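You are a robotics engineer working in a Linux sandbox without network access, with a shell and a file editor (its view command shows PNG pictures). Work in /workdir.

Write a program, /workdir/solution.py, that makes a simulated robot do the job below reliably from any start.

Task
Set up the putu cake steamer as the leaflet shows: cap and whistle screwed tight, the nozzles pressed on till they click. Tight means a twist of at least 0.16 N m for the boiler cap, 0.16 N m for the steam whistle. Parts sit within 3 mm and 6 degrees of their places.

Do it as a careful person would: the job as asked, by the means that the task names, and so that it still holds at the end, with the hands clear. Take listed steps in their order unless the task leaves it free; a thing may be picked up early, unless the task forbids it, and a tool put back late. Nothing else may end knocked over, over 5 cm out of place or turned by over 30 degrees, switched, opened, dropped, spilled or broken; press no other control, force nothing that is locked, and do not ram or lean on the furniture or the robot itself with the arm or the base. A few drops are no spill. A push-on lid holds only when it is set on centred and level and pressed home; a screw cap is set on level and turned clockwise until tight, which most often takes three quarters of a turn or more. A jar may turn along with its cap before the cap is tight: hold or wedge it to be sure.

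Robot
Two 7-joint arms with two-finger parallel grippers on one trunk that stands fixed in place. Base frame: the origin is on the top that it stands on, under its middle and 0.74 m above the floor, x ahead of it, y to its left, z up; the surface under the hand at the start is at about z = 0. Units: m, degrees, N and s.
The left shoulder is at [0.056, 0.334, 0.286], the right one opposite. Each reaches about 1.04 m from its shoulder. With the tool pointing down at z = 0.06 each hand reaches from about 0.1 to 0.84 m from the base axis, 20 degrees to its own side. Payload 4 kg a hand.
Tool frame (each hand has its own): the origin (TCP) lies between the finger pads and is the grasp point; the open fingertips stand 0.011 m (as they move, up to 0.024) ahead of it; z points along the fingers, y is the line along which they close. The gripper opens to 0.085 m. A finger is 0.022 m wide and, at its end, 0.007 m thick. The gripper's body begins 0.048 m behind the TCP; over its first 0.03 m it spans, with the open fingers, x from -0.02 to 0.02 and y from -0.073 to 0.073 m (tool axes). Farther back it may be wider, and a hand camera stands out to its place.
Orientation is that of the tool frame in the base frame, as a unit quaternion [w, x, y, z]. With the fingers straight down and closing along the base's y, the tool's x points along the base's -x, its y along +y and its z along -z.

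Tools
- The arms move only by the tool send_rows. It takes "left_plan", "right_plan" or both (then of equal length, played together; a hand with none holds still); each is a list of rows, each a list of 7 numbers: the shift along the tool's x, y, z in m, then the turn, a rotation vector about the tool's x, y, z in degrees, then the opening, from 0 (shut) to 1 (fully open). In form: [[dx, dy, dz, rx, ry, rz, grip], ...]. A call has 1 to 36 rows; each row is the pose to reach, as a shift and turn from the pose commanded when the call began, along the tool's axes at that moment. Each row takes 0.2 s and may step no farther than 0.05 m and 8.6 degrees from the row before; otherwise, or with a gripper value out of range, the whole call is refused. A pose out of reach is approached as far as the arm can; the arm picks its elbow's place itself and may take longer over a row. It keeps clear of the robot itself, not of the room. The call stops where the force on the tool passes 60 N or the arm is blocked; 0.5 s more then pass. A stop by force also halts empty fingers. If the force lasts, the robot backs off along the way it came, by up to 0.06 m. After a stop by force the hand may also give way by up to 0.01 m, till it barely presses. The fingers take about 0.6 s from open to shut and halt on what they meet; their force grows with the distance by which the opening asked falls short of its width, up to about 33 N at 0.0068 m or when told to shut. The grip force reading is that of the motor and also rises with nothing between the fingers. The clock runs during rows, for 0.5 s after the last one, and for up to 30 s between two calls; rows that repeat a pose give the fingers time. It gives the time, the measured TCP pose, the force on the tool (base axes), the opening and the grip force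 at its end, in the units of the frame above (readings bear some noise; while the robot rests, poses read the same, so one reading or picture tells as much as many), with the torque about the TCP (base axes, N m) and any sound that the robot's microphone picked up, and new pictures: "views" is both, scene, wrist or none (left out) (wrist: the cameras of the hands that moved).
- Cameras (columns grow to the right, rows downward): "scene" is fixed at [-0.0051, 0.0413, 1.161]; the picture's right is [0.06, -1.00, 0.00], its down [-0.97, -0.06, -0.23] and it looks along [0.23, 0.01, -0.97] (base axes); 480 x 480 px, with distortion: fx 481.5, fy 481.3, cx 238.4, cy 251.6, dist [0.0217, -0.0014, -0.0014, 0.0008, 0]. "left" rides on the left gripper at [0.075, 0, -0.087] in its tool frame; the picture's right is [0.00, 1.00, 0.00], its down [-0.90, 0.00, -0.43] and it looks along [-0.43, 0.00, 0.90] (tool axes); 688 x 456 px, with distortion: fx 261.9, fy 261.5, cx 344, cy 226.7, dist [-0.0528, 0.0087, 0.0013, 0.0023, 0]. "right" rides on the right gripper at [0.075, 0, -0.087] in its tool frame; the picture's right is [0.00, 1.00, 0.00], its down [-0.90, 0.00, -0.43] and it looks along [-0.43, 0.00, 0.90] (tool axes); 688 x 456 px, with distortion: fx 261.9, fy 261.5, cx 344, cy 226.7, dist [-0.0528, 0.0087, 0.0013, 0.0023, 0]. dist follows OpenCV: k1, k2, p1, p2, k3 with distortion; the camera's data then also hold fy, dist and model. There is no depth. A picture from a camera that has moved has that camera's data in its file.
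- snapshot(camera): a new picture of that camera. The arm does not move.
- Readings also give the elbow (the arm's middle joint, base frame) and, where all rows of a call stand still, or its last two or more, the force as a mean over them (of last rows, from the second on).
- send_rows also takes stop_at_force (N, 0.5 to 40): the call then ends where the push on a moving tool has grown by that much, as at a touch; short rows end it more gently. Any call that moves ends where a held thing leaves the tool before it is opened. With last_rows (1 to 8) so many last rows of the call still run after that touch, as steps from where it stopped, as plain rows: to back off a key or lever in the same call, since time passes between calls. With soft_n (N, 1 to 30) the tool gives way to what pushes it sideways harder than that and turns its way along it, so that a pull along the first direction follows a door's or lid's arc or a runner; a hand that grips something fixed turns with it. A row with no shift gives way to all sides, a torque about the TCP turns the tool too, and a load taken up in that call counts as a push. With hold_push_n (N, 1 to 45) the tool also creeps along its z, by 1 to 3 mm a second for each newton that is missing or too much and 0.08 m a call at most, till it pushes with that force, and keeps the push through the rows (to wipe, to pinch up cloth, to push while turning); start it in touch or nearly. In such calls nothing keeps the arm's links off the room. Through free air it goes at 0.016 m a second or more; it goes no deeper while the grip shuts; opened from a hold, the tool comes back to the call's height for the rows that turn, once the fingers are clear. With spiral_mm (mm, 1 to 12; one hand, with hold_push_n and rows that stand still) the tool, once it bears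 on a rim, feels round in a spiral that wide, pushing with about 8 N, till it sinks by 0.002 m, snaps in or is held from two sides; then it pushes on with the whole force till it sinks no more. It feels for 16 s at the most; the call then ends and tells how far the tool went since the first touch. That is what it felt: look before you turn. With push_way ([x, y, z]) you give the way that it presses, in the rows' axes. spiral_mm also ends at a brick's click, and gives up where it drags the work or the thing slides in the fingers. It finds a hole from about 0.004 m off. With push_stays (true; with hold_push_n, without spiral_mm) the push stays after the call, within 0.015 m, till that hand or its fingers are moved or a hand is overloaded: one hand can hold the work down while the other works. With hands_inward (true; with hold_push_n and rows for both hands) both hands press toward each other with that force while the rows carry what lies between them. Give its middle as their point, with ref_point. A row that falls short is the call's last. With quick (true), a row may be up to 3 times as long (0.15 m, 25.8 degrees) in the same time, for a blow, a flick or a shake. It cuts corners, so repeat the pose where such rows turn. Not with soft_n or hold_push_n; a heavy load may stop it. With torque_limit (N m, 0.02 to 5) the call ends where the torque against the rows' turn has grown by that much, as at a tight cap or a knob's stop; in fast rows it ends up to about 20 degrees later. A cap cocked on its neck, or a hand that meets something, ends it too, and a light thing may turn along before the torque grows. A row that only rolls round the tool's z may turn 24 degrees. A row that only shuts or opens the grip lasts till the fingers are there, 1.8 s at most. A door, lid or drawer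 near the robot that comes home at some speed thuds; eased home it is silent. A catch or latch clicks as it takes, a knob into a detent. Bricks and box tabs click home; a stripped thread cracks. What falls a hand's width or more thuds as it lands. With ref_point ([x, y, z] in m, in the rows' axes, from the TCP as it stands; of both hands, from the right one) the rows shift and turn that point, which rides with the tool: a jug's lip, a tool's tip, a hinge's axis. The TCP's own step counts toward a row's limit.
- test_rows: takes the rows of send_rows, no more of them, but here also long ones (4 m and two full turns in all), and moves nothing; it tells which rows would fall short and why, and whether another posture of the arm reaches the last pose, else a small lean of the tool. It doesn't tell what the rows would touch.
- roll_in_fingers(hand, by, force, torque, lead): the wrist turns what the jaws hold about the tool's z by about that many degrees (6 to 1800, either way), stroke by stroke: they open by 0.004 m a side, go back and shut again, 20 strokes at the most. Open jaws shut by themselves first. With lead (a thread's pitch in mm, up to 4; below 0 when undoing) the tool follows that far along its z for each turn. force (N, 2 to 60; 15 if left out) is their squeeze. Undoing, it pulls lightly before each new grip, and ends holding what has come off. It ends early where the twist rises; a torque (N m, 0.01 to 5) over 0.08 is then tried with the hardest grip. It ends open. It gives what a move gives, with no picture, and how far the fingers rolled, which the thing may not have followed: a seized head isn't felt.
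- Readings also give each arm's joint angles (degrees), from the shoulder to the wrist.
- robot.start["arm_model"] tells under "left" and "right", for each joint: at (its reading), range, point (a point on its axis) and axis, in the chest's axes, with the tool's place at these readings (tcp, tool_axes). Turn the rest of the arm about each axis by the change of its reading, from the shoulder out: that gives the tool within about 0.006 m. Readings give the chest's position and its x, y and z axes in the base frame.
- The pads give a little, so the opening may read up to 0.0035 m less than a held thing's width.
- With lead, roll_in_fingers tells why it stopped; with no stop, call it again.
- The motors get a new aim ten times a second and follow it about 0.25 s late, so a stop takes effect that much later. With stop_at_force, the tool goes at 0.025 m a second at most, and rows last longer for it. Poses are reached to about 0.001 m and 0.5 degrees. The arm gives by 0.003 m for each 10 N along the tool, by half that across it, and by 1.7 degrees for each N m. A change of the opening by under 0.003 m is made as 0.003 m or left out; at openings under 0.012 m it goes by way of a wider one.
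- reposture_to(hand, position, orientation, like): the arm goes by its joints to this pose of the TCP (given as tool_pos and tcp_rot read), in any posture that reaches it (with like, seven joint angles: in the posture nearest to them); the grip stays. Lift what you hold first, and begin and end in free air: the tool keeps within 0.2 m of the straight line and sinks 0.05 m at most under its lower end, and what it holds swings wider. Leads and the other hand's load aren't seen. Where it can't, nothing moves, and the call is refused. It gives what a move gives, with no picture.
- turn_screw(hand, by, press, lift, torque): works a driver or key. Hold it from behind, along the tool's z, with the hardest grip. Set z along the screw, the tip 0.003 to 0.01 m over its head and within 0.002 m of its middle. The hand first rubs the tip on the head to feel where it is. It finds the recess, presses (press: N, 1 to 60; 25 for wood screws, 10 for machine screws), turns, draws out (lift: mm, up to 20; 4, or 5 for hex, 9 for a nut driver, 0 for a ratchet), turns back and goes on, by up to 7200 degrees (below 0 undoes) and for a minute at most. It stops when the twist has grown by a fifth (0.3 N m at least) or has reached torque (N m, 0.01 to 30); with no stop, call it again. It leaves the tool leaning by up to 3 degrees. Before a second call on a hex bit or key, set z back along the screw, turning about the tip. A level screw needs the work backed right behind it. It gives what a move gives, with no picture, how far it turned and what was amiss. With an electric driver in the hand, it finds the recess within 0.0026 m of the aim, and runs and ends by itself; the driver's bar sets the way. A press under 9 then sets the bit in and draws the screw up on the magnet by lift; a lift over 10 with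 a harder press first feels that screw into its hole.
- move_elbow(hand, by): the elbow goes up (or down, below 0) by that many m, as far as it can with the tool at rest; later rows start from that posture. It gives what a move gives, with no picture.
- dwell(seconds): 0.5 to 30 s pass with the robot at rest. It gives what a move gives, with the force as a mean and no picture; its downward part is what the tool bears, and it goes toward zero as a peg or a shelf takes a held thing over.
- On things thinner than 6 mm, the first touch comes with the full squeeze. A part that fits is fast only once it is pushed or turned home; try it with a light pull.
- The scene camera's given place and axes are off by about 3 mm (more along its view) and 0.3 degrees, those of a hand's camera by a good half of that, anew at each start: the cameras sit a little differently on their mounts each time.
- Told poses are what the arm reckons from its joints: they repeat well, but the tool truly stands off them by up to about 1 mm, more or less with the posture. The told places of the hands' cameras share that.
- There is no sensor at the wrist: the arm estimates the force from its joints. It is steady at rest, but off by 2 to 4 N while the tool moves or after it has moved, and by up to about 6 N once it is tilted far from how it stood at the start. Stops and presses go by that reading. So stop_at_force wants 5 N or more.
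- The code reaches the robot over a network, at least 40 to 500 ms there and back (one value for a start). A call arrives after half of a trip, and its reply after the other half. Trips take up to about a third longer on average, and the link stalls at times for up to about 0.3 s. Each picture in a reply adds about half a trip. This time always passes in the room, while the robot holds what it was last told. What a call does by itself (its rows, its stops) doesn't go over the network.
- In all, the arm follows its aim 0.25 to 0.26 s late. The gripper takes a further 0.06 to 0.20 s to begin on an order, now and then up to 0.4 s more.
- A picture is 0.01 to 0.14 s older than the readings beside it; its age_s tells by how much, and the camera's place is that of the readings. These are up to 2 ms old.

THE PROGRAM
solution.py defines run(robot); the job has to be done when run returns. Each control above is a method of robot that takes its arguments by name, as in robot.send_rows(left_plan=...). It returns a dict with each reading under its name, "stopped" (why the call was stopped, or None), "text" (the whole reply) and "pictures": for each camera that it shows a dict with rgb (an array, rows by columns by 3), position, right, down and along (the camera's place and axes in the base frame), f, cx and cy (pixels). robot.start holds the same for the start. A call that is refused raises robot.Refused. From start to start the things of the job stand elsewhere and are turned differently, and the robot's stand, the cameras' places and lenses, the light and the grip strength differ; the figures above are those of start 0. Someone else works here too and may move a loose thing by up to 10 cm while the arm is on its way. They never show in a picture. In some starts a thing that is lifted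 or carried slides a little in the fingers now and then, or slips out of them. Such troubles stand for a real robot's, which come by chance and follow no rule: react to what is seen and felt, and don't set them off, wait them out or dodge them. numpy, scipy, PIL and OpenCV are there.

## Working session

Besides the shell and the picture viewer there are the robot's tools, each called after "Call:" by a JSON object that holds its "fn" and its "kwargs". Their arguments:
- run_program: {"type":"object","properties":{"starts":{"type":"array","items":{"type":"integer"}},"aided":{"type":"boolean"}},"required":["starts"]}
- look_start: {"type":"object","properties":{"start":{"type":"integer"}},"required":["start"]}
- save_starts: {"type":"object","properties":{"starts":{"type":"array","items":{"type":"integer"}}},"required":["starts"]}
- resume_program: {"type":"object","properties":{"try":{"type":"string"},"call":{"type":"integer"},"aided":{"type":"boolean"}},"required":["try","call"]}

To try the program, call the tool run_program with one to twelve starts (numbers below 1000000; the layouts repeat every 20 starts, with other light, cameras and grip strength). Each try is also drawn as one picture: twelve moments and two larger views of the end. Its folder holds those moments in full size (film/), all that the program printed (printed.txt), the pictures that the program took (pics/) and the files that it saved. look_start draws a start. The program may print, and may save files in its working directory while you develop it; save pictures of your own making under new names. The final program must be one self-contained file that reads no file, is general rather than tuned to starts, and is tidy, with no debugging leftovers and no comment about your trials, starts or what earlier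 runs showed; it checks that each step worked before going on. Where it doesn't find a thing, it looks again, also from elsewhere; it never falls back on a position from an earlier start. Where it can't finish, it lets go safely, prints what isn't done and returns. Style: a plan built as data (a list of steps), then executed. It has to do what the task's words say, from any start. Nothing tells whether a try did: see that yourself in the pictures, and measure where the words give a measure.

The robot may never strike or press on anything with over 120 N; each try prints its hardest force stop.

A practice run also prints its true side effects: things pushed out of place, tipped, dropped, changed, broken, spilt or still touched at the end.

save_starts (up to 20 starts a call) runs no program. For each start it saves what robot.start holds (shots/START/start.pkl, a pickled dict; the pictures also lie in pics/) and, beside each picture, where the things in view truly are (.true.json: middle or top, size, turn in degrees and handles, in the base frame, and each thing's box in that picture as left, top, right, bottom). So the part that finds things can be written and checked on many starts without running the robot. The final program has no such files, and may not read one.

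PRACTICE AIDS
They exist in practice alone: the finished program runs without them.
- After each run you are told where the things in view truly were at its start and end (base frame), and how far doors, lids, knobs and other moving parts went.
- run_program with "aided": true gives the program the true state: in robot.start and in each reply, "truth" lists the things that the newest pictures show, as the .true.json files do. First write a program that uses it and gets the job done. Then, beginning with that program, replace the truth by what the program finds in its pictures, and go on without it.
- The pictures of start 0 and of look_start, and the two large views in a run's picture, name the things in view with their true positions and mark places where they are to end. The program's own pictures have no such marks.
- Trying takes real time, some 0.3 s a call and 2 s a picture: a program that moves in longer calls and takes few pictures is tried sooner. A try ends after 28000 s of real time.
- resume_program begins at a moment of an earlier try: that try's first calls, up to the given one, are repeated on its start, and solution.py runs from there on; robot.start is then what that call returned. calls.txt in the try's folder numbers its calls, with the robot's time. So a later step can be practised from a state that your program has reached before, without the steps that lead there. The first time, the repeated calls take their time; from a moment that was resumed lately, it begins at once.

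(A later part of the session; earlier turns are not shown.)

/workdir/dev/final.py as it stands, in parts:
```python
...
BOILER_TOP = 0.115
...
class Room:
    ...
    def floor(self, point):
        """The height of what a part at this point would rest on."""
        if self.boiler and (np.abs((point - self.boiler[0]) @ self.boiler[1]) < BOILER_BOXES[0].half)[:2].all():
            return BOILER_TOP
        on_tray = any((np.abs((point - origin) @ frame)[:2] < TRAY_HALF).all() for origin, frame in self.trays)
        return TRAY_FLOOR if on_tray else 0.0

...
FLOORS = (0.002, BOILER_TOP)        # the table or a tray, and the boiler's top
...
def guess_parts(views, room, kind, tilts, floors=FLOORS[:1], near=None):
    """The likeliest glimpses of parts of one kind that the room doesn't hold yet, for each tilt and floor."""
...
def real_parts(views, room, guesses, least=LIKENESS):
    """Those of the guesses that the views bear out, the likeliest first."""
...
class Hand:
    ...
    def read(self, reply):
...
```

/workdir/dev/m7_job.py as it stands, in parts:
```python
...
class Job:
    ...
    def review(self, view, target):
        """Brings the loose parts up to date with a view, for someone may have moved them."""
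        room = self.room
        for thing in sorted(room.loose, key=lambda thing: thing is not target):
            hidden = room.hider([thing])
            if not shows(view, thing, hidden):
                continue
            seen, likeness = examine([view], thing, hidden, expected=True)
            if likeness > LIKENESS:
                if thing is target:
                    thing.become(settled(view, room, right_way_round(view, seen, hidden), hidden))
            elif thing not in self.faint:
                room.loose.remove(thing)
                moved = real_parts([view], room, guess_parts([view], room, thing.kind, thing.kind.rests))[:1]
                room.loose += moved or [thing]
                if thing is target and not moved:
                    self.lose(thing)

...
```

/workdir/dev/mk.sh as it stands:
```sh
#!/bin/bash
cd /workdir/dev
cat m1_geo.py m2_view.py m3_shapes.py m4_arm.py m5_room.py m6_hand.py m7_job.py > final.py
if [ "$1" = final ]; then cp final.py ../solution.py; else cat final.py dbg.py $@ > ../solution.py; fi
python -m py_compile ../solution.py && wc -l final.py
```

```bash
cd /workdir/dev; grep -v "examine" ../runs/029_start27/log.txt | cut -c1-230 | head -120
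```

```text
   0.0 #0 resume 65.9 0
  67.3 #1     send l  [0.3201, -0.0527, 0.2054] F [3.3, -1.0, -0.8] g 0.0612 q [34, 25, -18, 98, -6, 53, -107] 
  68.4 #2     send l  [0.3198, -0.0529, 0.225] F [2.0, -1.2, -0.9] g 0.0612 q [34, 23, -18, 96, -7, 57, -107] 
  71.5 #3     repo l  [0.2154, 0.3288, 0.3881] F [0.6, -1.4, 0.1] g 0.0612 q [0, -22, 0, 108, 0, 94, -108] 
  74.3 #4     repo r  [0.3945, -0.0951, 0.2329] F [-0.1, 0.4, 0.8] g 0.0852 q [30, 19, 1, 98, -9, 65, 110] 
  74.3 #5 look 1 right
  77.4 #6     repo r  [0.3592, -0.2217, 0.2333] F [0.0, 0.6, 1.8] g 0.0852 q [13, 9, 0, 112, -8, 64, 126] 
  77.4 #7 look 2 right
  79.4 #8     repo r  [0.2694, -0.1516, 0.2653] F [-0.7, 0.5, 2.6] g 0.0852 q [18, 2, -6, 115, -15, 70, 118] 
  79.4 #9 look 3 right
  79.4 #9 confirm True 3 refuted []
  79.4 #9 FIND boiler cap ('boiler cap o=[285.0, -177.0, 21.1] a=[0.009, -0.025, -1.0]', 178, 'TRUE err=[-0.9, -0.2, 0.9] tilt=180 yaw=-24.0') cpu 9
  79.4 #9 no way 0.7
  79.4 #9 way right cost 30.8 yaw -60 lean 0 [0.2794, -0.1715, 0.0456]  boiler cap o=[285.0, -177.0, 21.1] a=[0.009, -0.025, -1.0] TRUE err=[-0.9, -0.2, 0.9] tilt=180 yaw=-24.0 cpu 8.7
 104.2 #10     send r  [0.2697, -0.1514, 0.2652] F [-0.1, 1.7, 2.3] g 0.0604 q [18, 2, -6, 115, -16, 70, 118] 
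 106.3 #11     repo r  [0.2949, -0.215, 0.1628] F [0.4, 3.7, 3.2] g 0.06 q [17, 9, 6, 130, -17, 47, 121] 
 106.3 #12 look 4 right
 106.3 #12 way right cost 21.7 yaw 135 lean 35 [0.2813, -0.1734, 0.0313]  boiler cap o=[285.0, -177.0, 21.1] a=[0.009, -0.025, -1.0] TRUE err=[-0.9, -0.2, 0.9] tilt=180 yaw=-24.0 cpu 1.0
 106.3 #12 way right cost 30.5 yaw -60 lean 0 [0.2794, -0.1715, 0.0456]  boiler cap o=[285.0, -177.0, 21.1] a=[0.009, -0.025, -1.0] TRUE err=[-0.9, -0.2, 0.9] tilt=180 yaw=-24.0 cpu 10.1
 126.2 #13     send r  [0.2948, -0.2147, 0.1631] F [0.4, 3.8, 3.2] g 0.06 q [17, 9, 6, 130, -17, 47, 121] 
 130.3 #14     repo r  [0.4611, -0.0186, 0.2387] F [3.0, 1.0, 0.5] g 0.0604 q [22, 14, -25, 126, -77, -15, 75] 
 134.3 #15     repo r  [0.2812, -0.1734, 0.2263] F [1.1, 0.4, 1.2] g 0.06 q [24, 19, -58, 123, -137, -78, 29] 
 136.3 #16     repo r  [0.2816, -0.1731, 0.1259] F [2.1, 0.4, 0.5] g 0.06 q [35, 34, -49, 131, -123, -69, 8] 
 136.3 #17 look 5 right
 136.3 #17 way right cost 19.6 yaw 135 lean 35 [0.2813, -0.1727, 0.0307]  boiler cap o=[285.1, -176.6, 20.5] a=[-0.0, -0.0, -1.0] TRUE err=[-0.9, 0.4, 0.3] tilt=180 yaw=-24.0 cpu 1.0
 136.3 #17 way right cost 29.3 yaw 90 lean 30 [0.2771, -0.1741, 0.0468]  boiler cap o=[285.1, -176.6, 20.5] a=[-0.0, -0.0, -1.0] TRUE err=[-0.9, 0.4, 0.3] tilt=180 yaw=-24.0 cpu 10.9
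 157.2 #18     send r  [0.2816, -0.1731, 0.1251] F [1.7, 0.3, 1.0] g 0.06 q [35, 34, -49, 131, -123, -69, 8] 
 161.9 #19     send r {'stop_at_force': 8} [0.2812, -0.1722, 0.0304] F [1.1, 0.3, 1.2] g 0.06 q [43, 51, -39, 134, -107, -63, -11] 
 163.7 #20     send r  [0.2813, -0.1722, 0.0304] F [1.2, 0.6, 1.3] g 0.0424 q [43, 51, -39, 134, -107, -63, -11] 
 163.7 #21 look 6 right
 166.9 #22     send r  [0.2816, -0.1726, 0.1253] F [1.8, -0.5, -0.5] g 0.0424 q [36, 34, -48, 131, -123, -69, 8] 
 166.9 #22 took boiler cap o=[-0.9, 0.0, 11.4] a=[-0.572, 0.0, 0.821]
 166.9 #22 way right cost 14.4 yaw 105 lean -55 [0.263, -0.0334, 0.1423] shelf   cpu 1.6
 171.8 #23     repo r  [0.2814, -0.1723, 0.305] F [0.4, 0.1, 0.7] g 0.0424 q [18, 7, -58, 114, -145, -84, 48] 
 176.3 #24     repo r  [0.4411, -0.0473, 0.2058] F [-1.4, 0.1, 0.0] g 0.0424 q [7, 17, -40, 125, -110, -17, 12] 
 176.3 #24 REFUSED reposture_to it found no way there; nothing moved
 179.0 #25     repo r  [0.386, -0.0162, 0.1738] F [1.1, 2.0, 1.4] g 0.0424 q [1, 22, -31, 131, -91, 15, -7] 
 181.6 #26     repo r  [0.2602, -0.0237, 0.1924] F [-0.1, 2.9, 2.9] g 0.0424 q [-4, 27, -21, 137, -73, 48, -25] 
 181.6 #27 look 7 right
 181.6 #27 boiler [256.9336, 13.8459, 0.3538] -178.04 sup 0.64 302 TRUE err=[-1.1, -0.2, 0.4] tilt=0 yaw=-178.0
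 181.6 #27 aim offset [0.0708, 0.0212, 0.0]  TRUE err=[-0.6, -0.2, 0.6] tilt=90 yaw=15.0
 181.6 #27 way right cost 13.0 yaw 105 lean -55 [0.2627, -0.0337, 0.1427] shelf   cpu 1.6
 184.7 #28     send r  [0.2622, -0.0338, 0.1924] F [0.8, 3.2, 1.6] g 0.0424 q [-5, 27, -20, 137, -71, 50, -25] 
 185.8 #29     send r  [0.263, -0.0336, 0.1877] F [0.4, 2.5, 2.2] g 0.0424 q [-5, 28, -20, 137, -72, 49, -24] 
 191.5 #30     send r {'stop_at_force': 6} [0.2631, -0.0335, 0.143] F [0.4, 0.5, 5.1] g 0.0424 q [-4, 37, -20, 138, -79, 44, -10] {'stopped': "25 (right hand): touch; the commanded pose now lies on the row's line, as far along as 
 192.8 #31     send r  [0.2631, -0.0335, 0.1429] F [0.2, 0.7, 3.9] g 0.0604 q [-4, 37, -20, 138, -79, 44, -10] 
 194.5 #32     send r  [0.262, -0.0337, 0.238] F [-0.7, 0.1, -0.1] g 0.0604 q [-6, 18, -20, 134, -65, 56, -37] 
 194.5 #32 way left cost 6.0 yaw -75 lean -32 [0.2574, -0.0141, 0.1519]  boiler cap o=[260.1, -24.1, 136.9] a=[-0.262, 0.965, -0.0] TRUE err=[-11.0, -3.1, -0.1] tilt=90 yaw=-165.0 cpu 1.5
 200.3 #33     repo r  [0.216, -0.3289, 0.3888] F [-0.9, 0.3, 1.5] g 0.0604 q [-2, -22, -1, 108, 0, 94, -35] 
 204.7 #34     repo l  [0.2575, -0.0144, 0.247] F [3.8, 0.8, 1.9] g 0.0612 q [68, -1, 18, 130, -31, 25, -130] 
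 204.7 #35 look 8 left
 207.1 #36     send r  [0.2162, -0.3287, 0.3886] F [-0.6, 0.5, 1.7] g 0.0852 q [-2, -22, -1, 108, 0, 94, -36] 
 211.4 #37     repo l  [0.2159, 0.3286, 0.3883] F [3.6, -1.0, -0.7] g 0.0612 q [-2, -22, -1, 108, 0, 94, -129] 
 214.6 #38     repo r  [0.257, -0.0698, 0.2326] F [1.3, -1.1, 2.1] g 0.0852 q [42, 3, -10, 120, -1, 50, 9] 
 214.6 #39 look 9 right
 214.6 #39 confirm False 2 refuted []
 217.1 #40     send l  [0.2156, 0.3285, 0.3882] F [3.1, -1.1, -0.6] g 0.0852 q [-2, -22, -1, 108, 0, 94, -129] 
 220.3 #41     repo r  [0.2157, -0.3292, 0.3883] F [-0.2, 2.2, 0.7] g 0.0852 q [0, -22, 1, 108, 0, 94, 9] 
 225.3 #42     repo l  [0.1855, 0.0654, 0.2594] F [3.2, -0.4, -1.5] g 0.0852 q [78, -14, -1, 133, 21, 41, -47] 
 225.3 #43 look 10 left
 225.3 #43 confirm False 3 refuted []
 231.0 #44     repo l  [0.2159, 0.3282, 0.3878] F [2.3, -1.1, -1.5] g 0.0852 q [0, -22, 0, 108, 0, 94, -47] 
 233.2 #45     repo r  [0.1966, -0.1495, 0.3033] F [2.1, 1.3, 1.5] g 0.0852 q [20, -18, -20, 121, -9, 69, 23] 
 233.2 #46 look 11 right
 233.2 #46 confirm False 4 refuted []
 237.0 #47     repo l  [0.326, 0.2357, 0.2831] F [2.7, 0.7, -1.2] g 0.0852 q [26, -3, -1, 115, 8, 66, -76] 
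 237.0 #48 look 12 left
 237.0 #48 confirm False 1 refuted []
 240.1 #49     repo l  [0.1962, 0.2258, 0.2535] F [0.1, -0.1, -0.9] g 0.0852 q [51, -16, 0, 130, 8, 66, -100] 
 240.1 #50 look 13 left
 240.1 #50 confirm False 2 refuted []
 243.1 #51     repo r  [0.3178, -0.0667, 0.2751] F [-0.7, 1.0, 2.3] g 0.0852 q [33, 2, -4, 113, -12, 53, 44] 
 243.1 #52 look 14 right
 243.1 #52 confirm False 1 refuted []
 246.8 #53     repo r  [0.3232, -0.2929, 0.2652] F [1.1, 1.6, 0.4] g 0.0852 q [5, -14, 0, 129, -4, 50, 12] 
 246.8 #54 look 15 right
 250.2 #55     repo r  [0.2792, -0.0681, 0.2328] F [1.1, 0.6, 0.9] g 0.0852 q [27, 6, -21, 116, -2, 51, 28] 
 250.2 #56 look 16 right
 253.7 #57     repo r  [0.2156, -0.3291, 0.3886] F [-0.1, 0.4, 0.4] g 0.0852 q [1, -22, 1, 108, 0, 94, 28] 
 256.5 #58     repo l  [0.1843, -0.003, 0.2733] F [1.3, 0.7, -0.9] g 0.0852 q [73, 13, -2, 99, 6, 74, -137] 
 256.5 #59 look 17 left
 256.5 #59 confirm True 3 refuted []
 256.5 #59 FIND boiler cap ('boiler cap o=[270.7, -21.1, 137.1] a=[-0.25, 0.968, -0.007]', 90, 'TRUE err=[-0.3, -0.1, 0.0] tilt=90 yaw=-165.0') cpu 14
 256.5 #59 way left cost 5.9 yaw -76 lean -32 [0.2681, -0.0111, 0.1521]  boiler cap o=[270.7, -21.1, 137.1] a=[-0.25, 0.968, -0.007] TRUE err=[-0.3, -0.1, 0.0] tilt=90 yaw=-165.0 cpu 1.5
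 266.7 #60     send l  [0.1846, -0.0027, 0.2735] F [1.3, 0.8, -0.8] g 0.0612 q [73, 13, -2, 99, 6, 74, -137] 
 270.0 #61     repo l  [0.2686, -0.0109, 0.2471] F [2.3, 0.5, -0.6] g 0.0612 q [60, 0, 13, 129, -34, 27, -123] 
 271.1 #62     send l  [0.2683, -0.0111, 0.2471] F [2.4, 0.4, -0.5] g 0.0612 q [60, 0, 13, 129, -34, 27, -124] 
 276.1 #63     send l {'stop_at_force': 8} [0.2688, -0.0113, 0.152] F [2.6, -0.1, -0.5] g 0.0612 q [50, 14, 4, 138, -94, 16, -61] 
 277.9 #64     send l  [0.2684, -0.0111, 0.1515] F [1.4, -0.3, -0.4] g 0.042 q [51, 14, 4, 138, -94, 16, -61] 
 277.9 #65 look 18 left
 281.1 #66     send l  [0.2681, -0.0109, 0.2469] F [1.7, -0.7, -1.5] g 0.042 q [59, 0, 12, 129, -34, 27, -124] 
 281.1 #66 took boiler cap o=[-1.2, -0.0, 17.7] a=[0.854, 0.0, -0.52]
 281.1 #66 way left cost 3.8 yaw 75 lean 59 [0.3373, -0.0146, 0.1385]    cpu 0.1
 286.9 #67     repo l  [0.5431, 0.0297, 0.2647] F [6.3, -2.8, 1.4] g 0.042 q [28, 17, 3, 125, 37, -20, -71] 
 292.5 #68     repo l  [0.3571, 0.0578, 0.189] F [5.8, -1.8, -0.8] g 0.042 q [5, 34, 4, 121, 114, -69, -26] 
 292.5 #69 look 19 left
 292.5 #69 boiler [258.5066, 14.7506, -0.0026] -178.12 sup 0.51 276 TRUE err=[0.5, 0.8, -0.0] tilt=0 yaw=-178.0
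 292.5 #69 aim offset [-0.204, 0.3757, 0.0]  TRUE err=[0.3, 0.8, 0.1] tilt=0 yaw=-95.0
 292.5 #69 way left cost 2.1 yaw 75 lean 59 [0.3388, -0.0138, 0.1382]    cpu 0.1
 294.4 #70     send l  [0.3388, -0.0131, 0.1892] F [3.9, -2.2, -1.9] g 0.042 q [13, 33, -1, 123, 105, -62, -28] 
 295.7 #71     send l  [0.3385, -0.0133, 0.1512] F [6.4, -2.7, -0.8] g 0.042 q [13, 39, -2, 124, 102, -59, -20] 
 298.3 #72     send l {'stop_at_force': 6} [0.3383, -0.0134, 0.1377] F [4.2, -2.9, 2.0] g 0.042 q [13, 41, -2, 124, 100, -59, -18] {'stopped': "9 (left hand): touch; the commanded pose now lies on the row's line, as far along as t
 299.6 #73     send l  [0.3383, -0.0134, 0.1375] F [4.3, -2.5, 1.2] g 0.0604 q [13, 41, -2, 124, 100, -59, -18] 
 301.2 #74     send l  [0.3381, -0.014, 0.2327] F [4.4, 0.3, -2.7] g 0.0604 q [13, 27, -2, 121, 109, -64, -36] 
 301.2 #75 look 20 left
 301.2 #75 boiler [258.2154, 14.6609, -0.0647] -177.91 sup 0.67 207 TRUE err=[0.2, 0.7, -0.1] tilt=0 yaw=-178.0
 301.2 #75 check ok [-0.0707, -0.108, -0.9117] 0.6 TRUE err=[0.7, 1.3, -0.7] tilt=0 yaw=-95.0
 301.2 #75 way right cost 1.0 yaw -75 lean 0 [0.3348, -0.0276, 0.1539]  boiler cap o=[334.8, -27.6, 127.9] a=[0.0, 0.0, 1.0] TRUE err=[0.8, 1.4, 0.2] tilt=0 yaw=-95.0 cpu 0.2
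 303.2 #76     send r  [0.2159, -0.3289, 0.3884] F [-0.1, 0.4, 0.6] g 0.0612 q [1, -22, 1, 108, 0, 94, 28] 
 306.1 #77     repo l  [0.4433, 0.0216, 0.6143] F [6.6, -1.1, -1.8] g 0.0604 q [7, -5, 1, 95, 110, -63, -37] 
 311.0 #78     repo l  [0.5788, 0.3654, 0.6703] F [8.3, -2.8, 2.4] g 0.0604 q [5, -14, 2, 102, 56, 15, -37] 
 315.8 #79     repo l  [0.2159, 0.3282, 0.3886] F [2.3, -0.8, -1.0] g 0.0604 q [1, -22, 0, 108, 0, 94, -37] 
 318.6 #80     repo r  [0.3343, -0.0273, 0.2487] F [-2.3, 0.0, -0.2] g 0.0612 q [37, 18, -14, 97, 5, 66, 53] 
 318.6 #81 look 21 right
 318.6 #81 boiler [257.152, 13.8426, 0.1228] -177.9 sup 0.65 360 TRUE err=[-0.8, -0.2, 0.1] tilt=0 yaw=-178.0
 318.6 #81 check ok [0.2204, 0.0995, -0.171] 0.3 TRUE err=[-0.0, 0.7, 0.2] tilt=0 yaw=-95.0
 318.6 #81 way right cost 0.1 yaw -75 lean 0 [0.334, -0.0282, 0.154]  boiler cap o=[334.0, -28.2, 128.0] a=[0.0, 0.0, 1.0] TRUE err=[-0.0, 0.8, 0.3] tilt=0 yaw=-95.0 cpu 0.2
 320.3 #82     send r  [0.3336, -0.0288, 0.2488] F [-2.3, 0.4, 0.1] g 0.0612 q [37, 18, -14, 97, 4, 66, 53] 
 325.2 #83     send r {'stop_at_force': 8} [0.3339, -0.0281, 0.1541] F [-1.3, 0.2, 0.9] g 0.0612 q [38, 25, -13, 107, 7, 49, 50] 
 333.4 #84     roll r {'by': 120} [0.335, -0.0289, 0.1537] F [0.9, 0.2, 1.6] g 0.0636 q [54, 24, 9, 107, -5, 49, -58] {'fingers rolled': 120.0, 'strokes': 2}
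```

```bash
cd /workdir/dev; python - <<'E'
p='m7_job.py'; s=open(p).read()
old='''                moved = real_parts([view], room, guess_parts([view], room, thing.kind, thing.kind.rests))[:1]
'''
new='''                tilts = sorted({*thing.kind.rests, thing.rest_tilt})
                floors = FLOORS if room.floor(thing.middle) == BOILER_TOP else FLOORS[:1]
                moved = real_parts([view], room, guess_parts([view], room, thing.kind, tilts, floors))[:1]
'''
assert old in s; open(p,'w').write(s.replace(old,new))
E
./mk.sh res.py
```

```text
2138 final.py
```

Call:
{"fn": "resume_program", "kwargs": {"try": "runs/028_start38", "call": 169, "aided": true}}

```text
start 38: the program ran to its end; ended at 747 s after 107 calls; force stops 0; side effects: none; picture: runs/030_start38/film.png
truly, at the start (base frame, m): steamer boiler middle [0.342, -0.018, 0.068], turned -89.0 degrees; green bamboo tube middle [0.337, -0.291, 0.042], turned 61.0 degrees; sieve disc middle [0.218, -0.346, 0.01], turned -117.0 degrees; yellow bamboo tube middle [0.343, -0.455, 0.042], turned 159.0 degrees; sieve disc middle [0.281, -0.357, 0.01], turned 45.0 degrees; green bamboo tube middle [0.258, -0.42, 0.042], turned 69.0 degrees; sieve disc middle [0.277, -0.205, 0.01], turned -18.0 degrees; yellow bamboo tube middle [0.416, -0.368, 0.042], turned -65.0 degrees; boiler cap middle [0.375, 0.293, 0.012], turned -4.0 degrees; steam whistle middle [0.329, 0.415, 0.016], turned 2.0 degrees; steam nozzle middle [0.239, 0.352, 0.022], turned 120.0 degrees; steam nozzle middle [0.424, 0.404, 0.022], turned 148.0 degrees; steam nozzle middle [0.235, 0.182, 0.022], turned 14.0 degrees; steam nozzle middle [0.411, 0.18, 0.022], turned -95.0 degrees; steamer leaflet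 middle [0.609, 0.332, 0.133], turned -94.0 degrees; black tray middle [0.318, -0.334, 0.007], turned -91.0 degrees
truly, at the end (base frame, m): steamer boiler middle [0.343, -0.018, 0.068], turned -89.0 degrees; sieve disc middle [0.135, -0.241, 0.006], turned -140.0 degrees; green bamboo tube middle [0.337, -0.291, 0.042], turned 61.0 degrees; sieve disc middle [0.218, -0.346, 0.01], turned -117.0 degrees; yellow bamboo tube middle [0.343, -0.455, 0.042], turned 159.0 degrees; sieve disc middle [0.281, -0.357, 0.01], turned 45.0 degrees; green bamboo tube middle [0.258, -0.42, 0.042], turned 69.0 degrees; sieve disc middle [0.277, -0.205, 0.01], turned -18.0 degrees; yellow bamboo tube middle [0.41, -0.372, 0.042], turned -64.0 degrees; boiler cap middle [0.386, 0.058, 0.131], turned -27.0 degrees; steam nozzle middle [0.235, 0.353, 0.022], turned 120.0 degrees; steam nozzle middle [0.231, 0.183, 0.022], turned 14.0 degrees; steam nozzle middle [0.407, 0.18, 0.022], turned -95.0 degrees; black tray middle [0.318, -0.334, 0.007], turned -91.0 degrees; white tray middle [0.311, 0.291, 0.007], turned -90.0 degrees
The steamer is set up.
```

Call:
{"fn": "resume_program", "kwargs": {"try": "runs/028_start23", "call": 478, "aided": true}}

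```text
start 23: the program ran to its end; ended at 3454 s after 872 calls; force stops 0; side effects: none; picture: runs/031_start23/film.png
truly, at the start (base frame, m): steamer boiler middle [0.339, -0.012, 0.068], turned -95.0 degrees; sieve disc middle [0.254, -0.263, 0.01], turned 117.0 degrees; green bamboo tube middle [0.401, -0.204, 0.042], turned -21.0 degrees; sieve disc middle [0.144, -0.309, 0.006], turned 88.0 degrees; yellow bamboo tube middle [0.379, -0.358, 0.042], turned -39.0 degrees; sieve disc middle [0.286, -0.336, 0.01], turned 50.0 degrees; green bamboo tube middle [0.4, -0.287, 0.042], turned 180.0 degrees; sieve disc middle [0.313, -0.437, 0.01], turned 154.0 degrees; yellow bamboo tube middle [0.318, -0.245, 0.042], turned 129.0 degrees; boiler cap middle [0.409, 0.431, 0.012], turned -137.0 degrees; steam whistle middle [0.401, 0.179, 0.016], turned -164.0 degrees; steam nozzle middle [0.236, 0.4, 0.022], turned -178.0 degrees; steam nozzle middle [0.309, 0.303, 0.022], turned 158.0 degrees; steam nozzle middle [0.241, 0.266, 0.022], turned -178.0 degrees; steam nozzle middle [0.406, 0.297, 0.022], turned -53.0 degrees; steamer leaflet middle [0.62, 0.243, 0.133], turned -90.0 degrees
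truly, at the end (base frame, m): steamer boiler middle [0.339, -0.012, 0.068], turned -95.0 degrees; sieve disc middle [0.413, -0.396, 0.019], turned 141.0 degrees; green bamboo tube middle [0.408, -0.245, 0.042], turned -25.0 degrees; sieve disc middle [0.299, 0.023, 0.142], turned 12.0 degrees; yellow bamboo tube middle [0.373, -0.4, 0.042], turned -45.0 degrees; sieve disc middle [0.305, 0.085, 0.142], turned 21.0 degrees; green bamboo tube middle [0.381, -0.319, 0.042], turned 169.0 degrees; sieve disc middle [0.288, -0.095, 0.128], turned -158.0 degrees; yellow bamboo tube middle [0.322, -0.278, 0.042], turned 126.0 degrees; boiler cap middle [0.39, 0.059, 0.131], turned -166.0 degrees; steam whistle middle [0.378, -0.09, 0.154], turned -88.0 degrees; steam nozzle middle [0.297, 0.575, 0.016], turned 140.0 degrees; steam nozzle middle [0.3, 0.023, 0.133], turned 173.0 degrees; steam nozzle middle [0.305, 0.084, 0.133], turned -164.0 degrees; steam nozzle middle [0.295, -0.039, 0.133], turned -128.0 degrees; black tray middle [0.313, -0.354, 0.007], turned -95.0 degrees
the fingers missed the sieve disc; trying again
the fingers missed the sieve disc; trying again
the fingers missed the sieve disc; trying again
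the fingers missed the sieve disc; trying again
the fingers missed the sieve disc; trying again
the fingers missed the sieve disc; trying again
Giving up: no sieve disc was found.
Not done: sieve disc on the stub 3; sieve disc on the stub 4; green tube on the stub 1; green tube on the stub 3; yellow tube on the stub 2; yellow tube on the stub 4
```

Call:
{"fn": "resume_program", "kwargs": {"try": "runs/028_start31", "call": 465, "aided": true}}

```text
start 31: the program ran to its end; ended at 2207 s after 406 calls; force stops 0; side effects: none; picture: runs/032_start31/film.png
truly, at the start (base frame, m): steamer boiler middle [0.34, 0.085, 0.068], turned -90.0 degrees; sieve disc middle [0.119, -0.156, 0.006], turned -17.0 degrees; green bamboo tube middle [0.384, -0.195, 0.042], turned -130.0 degrees; sieve disc middle [0.242, -0.15, 0.01], turned 28.0 degrees; yellow bamboo tube middle [0.242, -0.339, 0.042], turned 112.0 degrees; sieve disc middle [0.1, -0.23, 0.006], turned -114.0 degrees; green bamboo tube middle [0.345, -0.293, 0.042], turned -44.0 degrees; sieve disc middle [0.322, -0.127, 0.01], turned -12.0 degrees; yellow bamboo tube middle [0.312, -0.207, 0.042], turned -132.0 degrees; boiler cap middle [0.424, 0.512, 0.012], turned -81.0 degrees; steam whistle middle [0.424, 0.342, 0.016], turned -94.0 degrees; steam nozzle middle [0.24, 0.49, 0.022], turned 180.0 degrees; steam nozzle middle [0.342, 0.423, 0.022], turned -154.0 degrees; steam nozzle middle [0.243, 0.392, 0.022], turned -12.0 degrees; steam nozzle middle [0.403, 0.26, 0.022], turned -52.0 degrees; steamer leaflet middle [0.574, 0.404, 0.133], turned -90.0 degrees
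truly, at the end (base frame, m): steamer boiler middle [0.34, 0.085, 0.068], turned -90.0 degrees; sieve disc middle [0.299, 0.116, 0.142], turned 13.0 degrees; green bamboo tube middle [0.384, -0.195, 0.042], turned -130.0 degrees; sieve disc middle [0.299, 0.178, 0.142], turned 103.0 degrees; yellow bamboo tube middle [0.242, -0.339, 0.042], turned 112.0 degrees; sieve disc middle [0.299, 0.055, 0.142], turned -86.0 degrees; green bamboo tube middle [0.345, -0.293, 0.042], turned -44.0 degrees; sieve disc middle [0.371, 0.085, 0.13], turned 170.0 degrees; yellow bamboo tube middle [0.312, -0.207, 0.042], turned -132.0 degrees; boiler cap middle [0.386, 0.159, 0.131], turned 174.0 degrees; steam whistle middle [0.385, 0.009, 0.154], turned 164.0 degrees; steam nozzle middle [0.297, -0.008, 0.134], turned 25.0 degrees; steam nozzle middle [0.298, 0.054, 0.133], turned -179.0 degrees; steam nozzle middle [0.298, 0.116, 0.133], turned -112.0 degrees; steam nozzle middle [0.299, 0.178, 0.133], turned -99.0 degrees; white tray middle [0.315, 0.39, 0.007], turned -90.0 degrees
the sieve disc on the stub 4 did not go home; trying again
the sieve disc on the stub 4 did not go home; trying again
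the sieve disc on the stub 4 did not go home; trying again
Giving up: no sieve disc was found.
Not done: sieve disc on the stub 4
```

```bash
cd /workdir/dev; grep -v "examine\|     repo\|     send\| look \| boiler \[" ../runs/031_start23/log.txt | cut -c1-215 | head -90
```

```text
   0.0 #0 resume 1162.3 9
1172.4 #9 confirm False 4 refuted [[0.322, -0.276, 0.009]]
1176.9 #11 confirm False 2 refuted [[0.322, -0.276, 0.009]]
1185.4 #17 confirm True 6 refuted [[0.322, -0.276, 0.009]]
1185.4 #17 FIND sieve disc ('sieve disc o=[304.6, -469.3, 3.5] a=[-0.001, 0.004, 1.0]', 0, 'TRUE err=[-1.4, -1.3, -1.0] tilt=0 yaw=150.0') cpu 10
1185.4 #17 way left cost 7.8 yaw 60 lean 20 [0.2849, -0.3251, 0.0305]    cpu 5.0
1211.1 #22 way right cost 9.8 yaw 180 lean -14 [0.3041, -0.4693, 0.0304]  sieve disc o=[304.6, -469.3, 3.5] a=[-0.001, 0.004, 1.0] TRUE err=[-1.4, -1.3, -0.0] tilt=0 yaw=150.0 cpu 1.0
1220.7 #26 way right cost 8.3 yaw 180 lean -14 [0.3035, -0.469, 0.0298]  sieve disc o=[304.0, -469.1, 3.1] a=[-0.014, 0.006, 1.0] TRUE err=[-2.1, -1.0, -0.4] tilt=0 yaw=150.0 cpu 1.0
1254.4 #33     dwel r  [0.3036, -0.4687, 0.0423] F [3.1, -1.0, -3.3] g 0.0305 q [-23, 34, 1, 125, 9, 34, 16] 
1276.5 #35     dwel r  [0.3034, -0.4686, 0.051] F [0.7, 0.1, -2.4] g 0.0305 q [-23, 32, 1, 125, 9, 36, 16] 
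1283.8 #39 took sieve disc o=[6.5, 0.0, 27.3] a=[-0.256, -0.0, -0.967]
1283.8 #39 way right cost 1.2 yaw -135 lean -15 [0.2891, -0.1011, 0.1651]    cpu 0.1
1305.2 #50 aim offset [0.0, 0.0, 0.0]  TRUE err=[-1.7, 0.3, -0.8] tilt=14 yaw=146.0
1305.2 #50 way right cost 1.0 yaw -124 lean -15 [0.289, -0.0997, 0.165]    cpu 0.1
1330.0 #65 check ok [-1.1381, 0.9571, -0.0142] 1.0 TRUE err=[-0.7, -6.0, 14.5] tilt=38 yaw=-158.0
1330.0 #65 DONE sieve disc on the stub 4
1332.9 #68 check ok [-0.26, -0.1431, 0.1723] 1.4 TRUE err=[-0.5, -1.4, 0.8] tilt=0 yaw=21.0
1332.9 #69 check ok [-0.6925, 0.6681, -0.2022] 3.5 TRUE err=[-0.3, -0.5, 0.4] tilt=1 yaw=12.0
1348.5 #78 FAIL check the sieve disc on the stub 3 is not in its place
1355.5 #85 FAIL check the sieve disc on the stub 4 is not in its place
1355.5 #85 looked over
1361.6 #91 confirm False 2 refuted [[0.291, -0.099, 0.143]]
1365.1 #93 confirm False 2 refuted [[0.291, -0.099, 0.143]]
1367.8 #95 confirm False 3 refuted [[0.291, -0.099, 0.143]]
1370.9 #97 confirm False 3 refuted [[0.291, -0.099, 0.143]]
1378.1 #101 confirm False 4 refuted [[0.291, -0.099, 0.143], [0.32, 0.584, 0.006]]
1399.2 #112 confirm False 8 refuted [[0.291, -0.099, 0.143], [0.32, 0.584, 0.006], [0.392, -0.123, 0.121], [0.295, -0.04, 0.143]]
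1408.0 #118 confirm False 8 refuted [[0.291, -0.099, 0.143], [0.32, 0.584, 0.006], [0.392, -0.123, 0.121], [0.295, -0.04, 0.143], [0.398, -0.399, 0.01]]
1414.6 #120 confirm False 5 refuted [[0.291, -0.099, 0.143], [0.32, 0.584, 0.006], [0.392, -0.123, 0.121], [0.295, -0.04, 0.143], [0.398, -0.399, 0.01]]
1423.8 #126 confirm False 4 refuted [[0.291, -0.099, 0.143], [0.32, 0.584, 0.006], [0.392, -0.123, 0.121], [0.295, -0.04, 0.143], [0.398, -0.399, 0.01], [0.277, 0.111, 0.121]]
1426.6 #128 confirm False 2 refuted [[0.291, -0.099, 0.143], [0.32, 0.584, 0.006], [0.392, -0.123, 0.121], [0.295, -0.04, 0.143], [0.398, -0.399, 0.01], [0.277, 0.111, 0.121]]
1434.8 #134 confirm False 6 refuted [[0.291, -0.099, 0.143], [0.32, 0.584, 0.006], [0.392, -0.123, 0.121], [0.295, -0.04, 0.143], [0.398, -0.399, 0.01], [0.277, 0.111, 0.121], [0.389, 0.22, 0.009]]
1439.0 #136 confirm False 2 refuted [[0.291, -0.099, 0.143], [0.32, 0.584, 0.006], [0.392, -0.123, 0.121], [0.295, -0.04, 0.143], [0.398, -0.399, 0.01], [0.277, 0.111, 0.121], [0.389, 0.22, 0.009]]
1442.6 #138 confirm False 2 refuted [[0.291, -0.099, 0.143], [0.32, 0.584, 0.006], [0.392, -0.123, 0.121], [0.295, -0.04, 0.143], [0.398, -0.399, 0.01], [0.277, 0.111, 0.121], [0.389, 0.22, 0.009]]
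1445.3 #140 confirm False 3 refuted [[0.291, -0.099, 0.143], [0.32, 0.584, 0.006], [0.392, -0.123, 0.121], [0.295, -0.04, 0.143], [0.398, -0.399, 0.01], [0.277, 0.111, 0.121], [0.389, 0.22, 0.009]]
1461.7 #146 confirm False 16 refuted [[0.291, -0.099, 0.143], [0.32, 0.584, 0.006], [0.392, -0.123, 0.121], [0.295, -0.04, 0.143], [0.398, -0.399, 0.01], [0.277, 0.111, 0.121], [0.389, 0.22, 0.009], [0.301, -0.005, 
1482.5 #154 confirm False 34 refuted [[0.291, -0.099, 0.143], [0.32, 0.584, 0.006], [0.392, -0.123, 0.121], [0.295, -0.04, 0.143], [0.398, -0.399, 0.01], [0.277, 0.111, 0.121], [0.389, 0.22, 0.009], [0.301, -0.005, 
1496.4 #158 confirm False 11 refuted [[0.291, -0.099, 0.143], [0.32, 0.584, 0.006], [0.392, -0.123, 0.121], [0.295, -0.04, 0.143], [0.398, -0.399, 0.01], [0.277, 0.111, 0.121], [0.389, 0.22, 0.009], [0.301, -0.005, 
1509.5 #160 confirm False 11 refuted [[0.291, -0.099, 0.143], [0.32, 0.584, 0.006], [0.392, -0.123, 0.121], [0.295, -0.04, 0.143], [0.398, -0.399, 0.01], [0.277, 0.111, 0.121], [0.389, 0.22, 0.009], [0.301, -0.005, 
1509.5 #160 confirm False 22 refuted [[0.291, -0.099, 0.143], [0.32, 0.584, 0.006], [0.392, -0.123, 0.121], [0.295, -0.04, 0.143], [0.398, -0.399, 0.01], [0.277, 0.111, 0.121], [0.389, 0.22, 0.009], [0.301, -0.005, 
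1530.5 #164 confirm False 54 refuted [[0.291, -0.099, 0.143], [0.32, 0.584, 0.006], [0.392, -0.123, 0.121], [0.295, -0.04, 0.143], [0.398, -0.399, 0.01], [0.277, 0.111, 0.121], [0.389, 0.22, 0.009], [0.301, -0.005, 
1549.2 #172 confirm False 47 refuted [[0.291, -0.099, 0.143], [0.32, 0.584, 0.006], [0.392, -0.123, 0.121], [0.295, -0.04, 0.143], [0.398, -0.399, 0.01], [0.277, 0.111, 0.121], [0.389, 0.22, 0.009], [0.301, -0.005, 
1564.0 #176 confirm False 26 refuted [[0.291, -0.099, 0.143], [0.32, 0.584, 0.006], [0.392, -0.123, 0.121], [0.295, -0.04, 0.143], [0.398, -0.399, 0.01], [0.277, 0.111, 0.121], [0.389, 0.22, 0.009], [0.301, -0.005, 
1564.0 #176 confirm False 5 refuted [[0.291, -0.099, 0.143], [0.32, 0.584, 0.006], [0.392, -0.123, 0.121], [0.295, -0.04, 0.143], [0.398, -0.399, 0.01], [0.277, 0.111, 0.121], [0.389, 0.22, 0.009], [0.301, -0.005, 0
1583.3 #180 confirm False 14 refuted [[0.291, -0.099, 0.143], [0.32, 0.584, 0.006], [0.392, -0.123, 0.121], [0.295, -0.04, 0.143], [0.398, -0.399, 0.01], [0.277, 0.111, 0.121], [0.389, 0.22, 0.009], [0.301, -0.005, 
1609.1 #189 confirm False 15 refuted [[0.291, -0.099, 0.143], [0.32, 0.584, 0.006], [0.392, -0.123, 0.121], [0.295, -0.04, 0.143], [0.398, -0.399, 0.01], [0.277, 0.111, 0.121], [0.389, 0.22, 0.009], [0.301, -0.005, 
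1609.1 #189 confirm False 5 refuted [[0.291, -0.099, 0.143], [0.32, 0.584, 0.006], [0.392, -0.123, 0.121], [0.295, -0.04, 0.143], [0.398, -0.399, 0.01], [0.277, 0.111, 0.121], [0.389, 0.22, 0.009], [0.301, -0.005, 0
1636.1 #197 confirm False 23 refuted [[0.291, -0.099, 0.143], [0.32, 0.584, 0.006], [0.392, -0.123, 0.121], [0.295, -0.04, 0.143], [0.398, -0.399, 0.01], [0.277, 0.111, 0.121], [0.389, 0.22, 0.009], [0.301, -0.005, 
1636.1 #197 confirm False 6 refuted [[0.291, -0.099, 0.143], [0.32, 0.584, 0.006], [0.392, -0.123, 0.121], [0.295, -0.04, 0.143], [0.398, -0.399, 0.01], [0.277, 0.111, 0.121], [0.389, 0.22, 0.009], [0.301, -0.005, 0
1636.1 #197 FIND sieve disc False cpu 145
1650.5 #200 confirm False 2 refuted []
1656.5 #203 confirm False 2 refuted []
1662.2 #206 confirm False 2 refuted []
1670.0 #210 confirm False 4 refuted [[0.312, 0.582, 0.006]]
1676.8 #212 confirm False 2 refuted [[0.312, 0.582, 0.006]]
1679.2 #214 confirm False 3 refuted [[0.312, 0.582, 0.006]]
1687.7 #220 confirm False 8 refuted [[0.312, 0.582, 0.006], [0.454, -0.236, 0.006]]
1693.4 #222 confirm False 2 refuted [[0.312, 0.582, 0.006], [0.454, -0.236, 0.006]]
1696.5 #224 confirm False 2 refuted [[0.312, 0.582, 0.006], [0.454, -0.236, 0.006]]
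1699.9 #226 confirm False 2 refuted [[0.312, 0.582, 0.006], [0.454, -0.236, 0.006]]
1702.6 #228 confirm False 4 refuted [[0.312, 0.582, 0.006], [0.454, -0.236, 0.006]]
1706.5 #230 confirm False 4 refuted [[0.312, 0.582, 0.006], [0.454, -0.236, 0.006]]
1711.0 #232 confirm False 3 refuted [[0.312, 0.582, 0.006], [0.454, -0.236, 0.006]]
1713.8 #234 confirm False 3 refuted [[0.312, 0.582, 0.006], [0.454, -0.236, 0.006]]
1740.1 #244 confirm False 35 refuted [[0.312, 0.582, 0.006], [0.454, -0.236, 0.006], [0.293, -0.091, 0.15], [0.31, 0.029, 0.152]]
1740.1 #244 confirm False 22 refuted [[0.312, 0.582, 0.006], [0.454, -0.236, 0.006], [0.293, -0.091, 0.15], [0.31, 0.029, 0.152]]
1761.0 #248 confirm False 20 refuted [[0.312, 0.582, 0.006], [0.454, -0.236, 0.006], [0.293, -0.091, 0.15], [0.31, 0.029, 0.152], [0.303, 0.077, 0.152]]
1773.3 #250 confirm True 11 refuted [[0.312, 0.582, 0.006], [0.454, -0.236, 0.006], [0.293, -0.091, 0.15], [0.31, 0.029, 0.152], [0.303, 0.077, 0.152]]
1773.3 #250 FIND sieve disc ('sieve disc o=[315.5, 561.1, 33.5] a=[-0.364, 0.119, -0.924]', 157, 'TRUE err=[8.5, 476.8, -113.6] tilt=0 yaw=21.0') cpu 54
1773.3 #250 no way 0.1
1773.3 #250 way left cost 29.4 yaw 90 lean -15 [0.3135, 0.5662, 0.0653]  sieve disc o=[315.5, 561.1, 33.5] a=[-0.364, 0.119, -0.924] TRUE err=[8.5, 476.8, -113.6] tilt=0 yaw=21.0 cpu 5.3
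1803.7 #260 confirm False 6 refuted [[0.313, 0.564, 0.006]]
1807.7 #262 confirm False 7 refuted [[0.313, 0.564, 0.006]]
1810.3 #264 confirm False 3 refuted [[0.313, 0.564, 0.006]]
1813.3 #266 confirm False 5 refuted [[0.313, 0.564, 0.006]]
1816.8 #268 confirm False 4 refuted [[0.313, 0.564, 0.006]]
1819.5 #270 confirm False 5 refuted [[0.313, 0.564, 0.006]]
1823.3 #272 confirm False 4 refuted [[0.313, 0.564, 0.006]]
1826.6 #274 confirm False 3 refuted [[0.313, 0.564, 0.006]]
1830.4 #276 confirm False 2 refuted [[0.313, 0.564, 0.006]]
1838.1 #282 confirm False 4 refuted [[0.313, 0.564, 0.006], [0.388, 0.218, 0.009]]
1842.5 #284 confirm False 2 refuted [[0.313, 0.564, 0.006], [0.388, 0.218, 0.009]]
1847.0 #286 confirm False 2 refuted [[0.313, 0.564, 0.006], [0.388, 0.218, 0.009]]
1849.7 #288 confirm False 4 refuted [[0.313, 0.564, 0.006], [0.388, 0.218, 0.009]]
1857.8 #290 confirm True 25 refuted [[0.313, 0.564, 0.006], [0.388, 0.218, 0.009]]
1857.8 #290 FIND sieve disc ('sieve disc o=[314.5, 563.7, 18.0] a=[0.007, -0.003, 1.0]', 0, 'TRUE err=[9.6, 478.7, -118.5] tilt=0 yaw=21.0') cpu 21
1857.8 #290 way left cost 3.9 yaw 105 lean -28 [0.3157, 0.5595, 0.0453]  sieve disc o=[314.5, 563.7, 18.0] a=[0.007, -0.003, 1.0] TRUE err=[9.6, 478.7, -118.5] tilt=0 yaw=21.0 cpu 0.3
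1884.3 #301 confirm True 7 refuted []
1884.3 #301 FIND sieve disc ('sieve disc o=[315.8, 561.2, 33.1] a=[0.381, -0.041, -0.924]', 157, 'TRUE err=[12.9, 476.0, -113.9] tilt=0 yaw=21.0') cpu 4
1884.3 #301 no way 0.1
```

```bash
cd /workdir/dev; grep -v "examine\|     repo\|     send\| look \| boiler \[\|confirm False" ../runs/032_start31/log.txt | cut -c1-215 | head -90
```

```text
   0.0 #0 resume 1120.0 9
1145.5 #18 confirm True 2 refuted [[0.304, 0.005, 0.12]]
1145.5 #18 FIND sieve disc ('sieve disc o=[357.7, -105.5, 15.0] a=[0.0, -0.012, -1.0]', 179, 'TRUE err=[0.7, 0.4, -0.5] tilt=180 yaw=151.0') cpu 9
1145.5 #18 way right cost 21.7 yaw -90 lean 24 [0.3577, -0.1084, 0.0316]  sieve disc o=[357.7, -105.5, 15.0] a=[0.0, -0.012, -1.0] TRUE err=[0.7, 0.4, -0.5] tilt=180 yaw=151.0 cpu 0.7
1145.5 #18 way left cost 27.5 yaw 90 lean 0 [0.3634, -0.1112, 0.0391]  sieve disc o=[357.7, -105.5, 15.0] a=[0.0, -0.012, -1.0] TRUE err=[0.7, 0.4, -0.5] tilt=180 yaw=151.0 cpu 12.0
1170.4 #22 way right cost 21.1 yaw -90 lean 24 [0.3583, -0.1085, 0.0316]  sieve disc o=[358.3, -105.6, 15.0] a=[0.0, -0.0, -1.0] TRUE err=[1.3, 0.4, -0.5] tilt=180 yaw=151.0 cpu 0.6
1170.4 #22 way left cost 27.4 yaw 90 lean 0 [0.3639, -0.1113, 0.039]  sieve disc o=[358.3, -105.6, 15.0] a=[0.0, -0.0, -1.0] TRUE err=[1.3, 0.4, -0.5] tilt=180 yaw=151.0 cpu 12.9
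1197.4 #27 took sieve disc o=[-4.4, 0.0, 16.5] a=[-0.407, 0.0, 0.914]
1197.4 #27 way right cost 20.3 yaw 165 lean -66 [0.3922, 0.0777, 0.1326] shelf   cpu 1.2
1209.9 #30 aim offset [0.4734, 0.2372, 0.0]  TRUE err=[-0.6, 0.7, 0.3] tilt=91 yaw=75.0
1209.9 #30 way right cost 18.5 yaw 165 lean -66 [0.393, 0.0789, 0.1325] shelf   cpu 1.2
1222.4 #35 way right cost 5.4 yaw 165 lean 24 [0.3698, 0.0852, 0.1482]  sieve disc o=[376.7, 83.3, 129.8] a=[-0.964, 0.265, 0.0] TRUE err=[-0.6, -0.2, -0.2] tilt=90 yaw=75.0 cpu 1.3
1229.3 #39 way right cost 4.5 yaw 165 lean 24 [0.3707, 0.0857, 0.1484]  sieve disc o=[377.6, 83.9, 130.0] a=[-0.967, 0.256, -0.0] TRUE err=[0.3, 0.3, 0.0] tilt=90 yaw=75.0 cpu 1.3
1241.4 #44 took sieve disc o=[-1.2, 0.0, 19.7] a=[-0.914, 0.0, -0.406]
1241.4 #44 way right cost 3.5 yaw 120 lean -66 [0.308, -0.0237, 0.1438]    cpu 0.0
1248.2 #47 aim offset [-0.0242, -0.0246, 0.0]  TRUE err=[-0.1, 0.2, -0.6] tilt=0 yaw=43.0
1248.2 #47 way right cost 2.3 yaw 120 lean -66 [0.3078, -0.0248, 0.1437]    cpu 0.0
1271.9 #52 FAIL put the sieve disc on the stub 4 did not go home
1271.9 #52 way right cost 11.5 yaw -102 lean 24 [0.3709, 0.0823, 0.1482] shelf   cpu 1.1
1283.2 #57 aim offset [0.0605, 0.3124, 0.0] UNSURE TRUE err=[0.2, 3.4, -1.1] tilt=91 yaw=168.0
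1283.2 #57 way right cost 11.0 yaw -102 lean 24 [0.3707, 0.0832, 0.1485] shelf   cpu 1.1
1296.7 #62 way right cost 4.1 yaw -102 lean 24 [0.3706, 0.083, 0.1484]  sieve disc o=[372.1, 90.0, 130.0] a=[-0.207, -0.978, -0.0] TRUE err=[1.0, 2.6, -0.0] tilt=90 yaw=168.0 cpu 0.9
1299.5 #65 way right cost 4.2 yaw -102 lean 24 [0.3701, 0.0804, 0.1484]  sieve disc o=[371.5, 87.4, 130.0] a=[-0.21, -0.978, -0.0] TRUE err=[0.4, -0.0, 0.0] tilt=90 yaw=168.0 cpu 1.0
1311.8 #70 took sieve disc o=[-1.6, -0.0, 20.0] a=[-0.914, -0.0, -0.406]
1311.8 #70 way right cost 3.4 yaw 108 lean -66 [0.3042, -0.0259, 0.1436]    cpu 0.0
1321.6 #73 aim offset [-0.0227, -0.0809, 0.0] UNSURE TRUE err=[-1.4, 3.2, -1.2] tilt=1 yaw=33.0
1321.6 #73 way right cost 11.4 yaw -102 lean 24 [0.3709, 0.0829, 0.1486] shelf   cpu 1.1
1334.2 #78 aim offset [0.1562, 0.2705, 0.0] UNSURE TRUE err=[0.0, 1.7, -2.7] tilt=91 yaw=168.0
1334.2 #78 way right cost 10.9 yaw -102 lean 24 [0.3707, 0.0835, 0.149] shelf   cpu 1.0
1347.7 #83 way right cost 4.1 yaw -102 lean 24 [0.3706, 0.083, 0.1485]  sieve disc o=[372.1, 90.0, 130.1] a=[-0.208, -0.978, 0.0] TRUE err=[-0.1, 0.6, 0.1] tilt=90 yaw=168.0 cpu 0.9
1350.4 #86 way right cost 4.1 yaw -102 lean 24 [0.3708, 0.0818, 0.1484]  sieve disc o=[372.3, 88.7, 130.0] a=[-0.208, -0.978, -0.0] TRUE err=[0.1, -0.7, 0.0] tilt=90 yaw=168.0 cpu 1.0
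1362.1 #91 took sieve disc o=[-1.3, 0.0, 19.6] a=[-0.913, -0.0, -0.409]
1362.1 #91 way right cost 3.4 yaw 108 lean -66 [0.3039, -0.0253, 0.1439]    cpu 0.0
1371.8 #94 aim offset [-0.0098, -0.0738, 0.0] UNSURE TRUE err=[-1.7, 3.8, -2.0] tilt=5 yaw=33.0
1371.8 #94 way right cost 11.4 yaw -102 lean 24 [0.3708, 0.0826, 0.1481] shelf   cpu 1.0
1384.3 #99 aim offset [0.2298, 0.2679, 0.0] UNSURE TRUE err=[0.2, 2.3, -3.1] tilt=94 yaw=167.0
1384.3 #99 way right cost 11.0 yaw -102 lean 24 [0.3707, 0.0834, 0.1484] shelf   cpu 1.0
1398.0 #104 way right cost 4.1 yaw -102 lean 24 [0.3706, 0.083, 0.1484]  sieve disc o=[372.1, 90.0, 130.0] a=[-0.203, -0.979, 0.0] TRUE err=[-0.0, 0.6, 0.0] tilt=90 yaw=168.0 cpu 0.9
1400.8 #107 way right cost 4.1 yaw -102 lean 24 [0.3714, 0.082, 0.1484]  sieve disc o=[372.9, 88.9, 130.0] a=[-0.211, -0.977, -0.0] TRUE err=[0.7, -0.4, 0.0] tilt=90 yaw=168.0 cpu 0.9
1412.5 #112 took sieve disc o=[-1.2, -0.0, 20.1] a=[-0.912, 0.0, -0.41]
1412.5 #112 way right cost 3.4 yaw 108 lean -66 [0.3041, -0.0258, 0.1442]    cpu 0.0
1422.2 #115 aim offset [-0.0349, -0.1267, 0.0]  TRUE err=[0.2, 0.4, 0.4] tilt=0 yaw=32.0
1422.2 #115 way right cost 2.3 yaw 108 lean -66 [0.3041, -0.0264, 0.1438]    cpu 0.0
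1445.9 #120 FAIL put the sieve disc on the stub 4 did not go home
1445.9 #120 way right cost 11.5 yaw -100 lean 24 [0.3706, 0.0824, 0.1484] shelf   cpu 1.0
1457.8 #125 aim offset [0.2221, 0.4004, 0.0] UNSURE TRUE err=[-0.2, -0.1, 0.0] tilt=90 yaw=170.0
1457.8 #125 way right cost 11.0 yaw -100 lean 24 [0.3708, 0.083, 0.1489] shelf   cpu 1.0
1470.7 #130 way right cost 4.2 yaw -100 lean 24 [0.3708, 0.083, 0.1485]  sieve disc o=[372.1, 90.1, 130.1] a=[-0.174, -0.985, 0.0] TRUE err=[0.1, -0.4, 0.1] tilt=90 yaw=170.0 cpu 0.9
1473.6 #133 way right cost 4.2 yaw -99 lean 24 [0.3715, 0.0832, 0.1484]  sieve disc o=[372.7, 90.2, 130.0] a=[-0.159, -0.987, 0.0] TRUE err=[0.8, -0.2, 0.0] tilt=90 yaw=170.0 cpu 0.8
1485.8 #138 took sieve disc o=[-1.0, -0.0, 19.7] a=[-0.915, -0.0, -0.404]
1485.8 #138 way right cost 3.4 yaw 111 lean -66 [0.305, -0.025, 0.1442]    cpu 0.0
1495.5 #141 aim offset [0.0, 0.0, 0.0]  TRUE err=[-0.1, 0.1, 0.1] tilt=1 yaw=36.0
1495.5 #141 way right cost 2.3 yaw 111 lean -66 [0.3055, -0.0246, 0.1441]    cpu 0.0
1519.0 #146 FAIL put the sieve disc on the stub 4 did not go home
1519.0 #146 way right cost 11.5 yaw -99 lean 24 [0.3711, 0.0838, 0.1484] shelf   cpu 1.2
1531.2 #151 aim offset [-0.357, 0.1764, 0.0] UNSURE TRUE err=[-0.5, 0.2, 0.5] tilt=90 yaw=170.0
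1531.2 #151 way right cost 11.0 yaw -99 lean 24 [0.3706, 0.083, 0.1484] shelf   cpu 1.2
1832.7 #267 FIND sieve disc False cpu 159
2198.8 #404 FIND sieve disc False cpu 176
2198.8 #404 FAIL seek no sieve disc was found
2198.8 #404 FAIL take no sieve disc was found
2198.8 #404 FAIL carry_out no sieve disc was found
```

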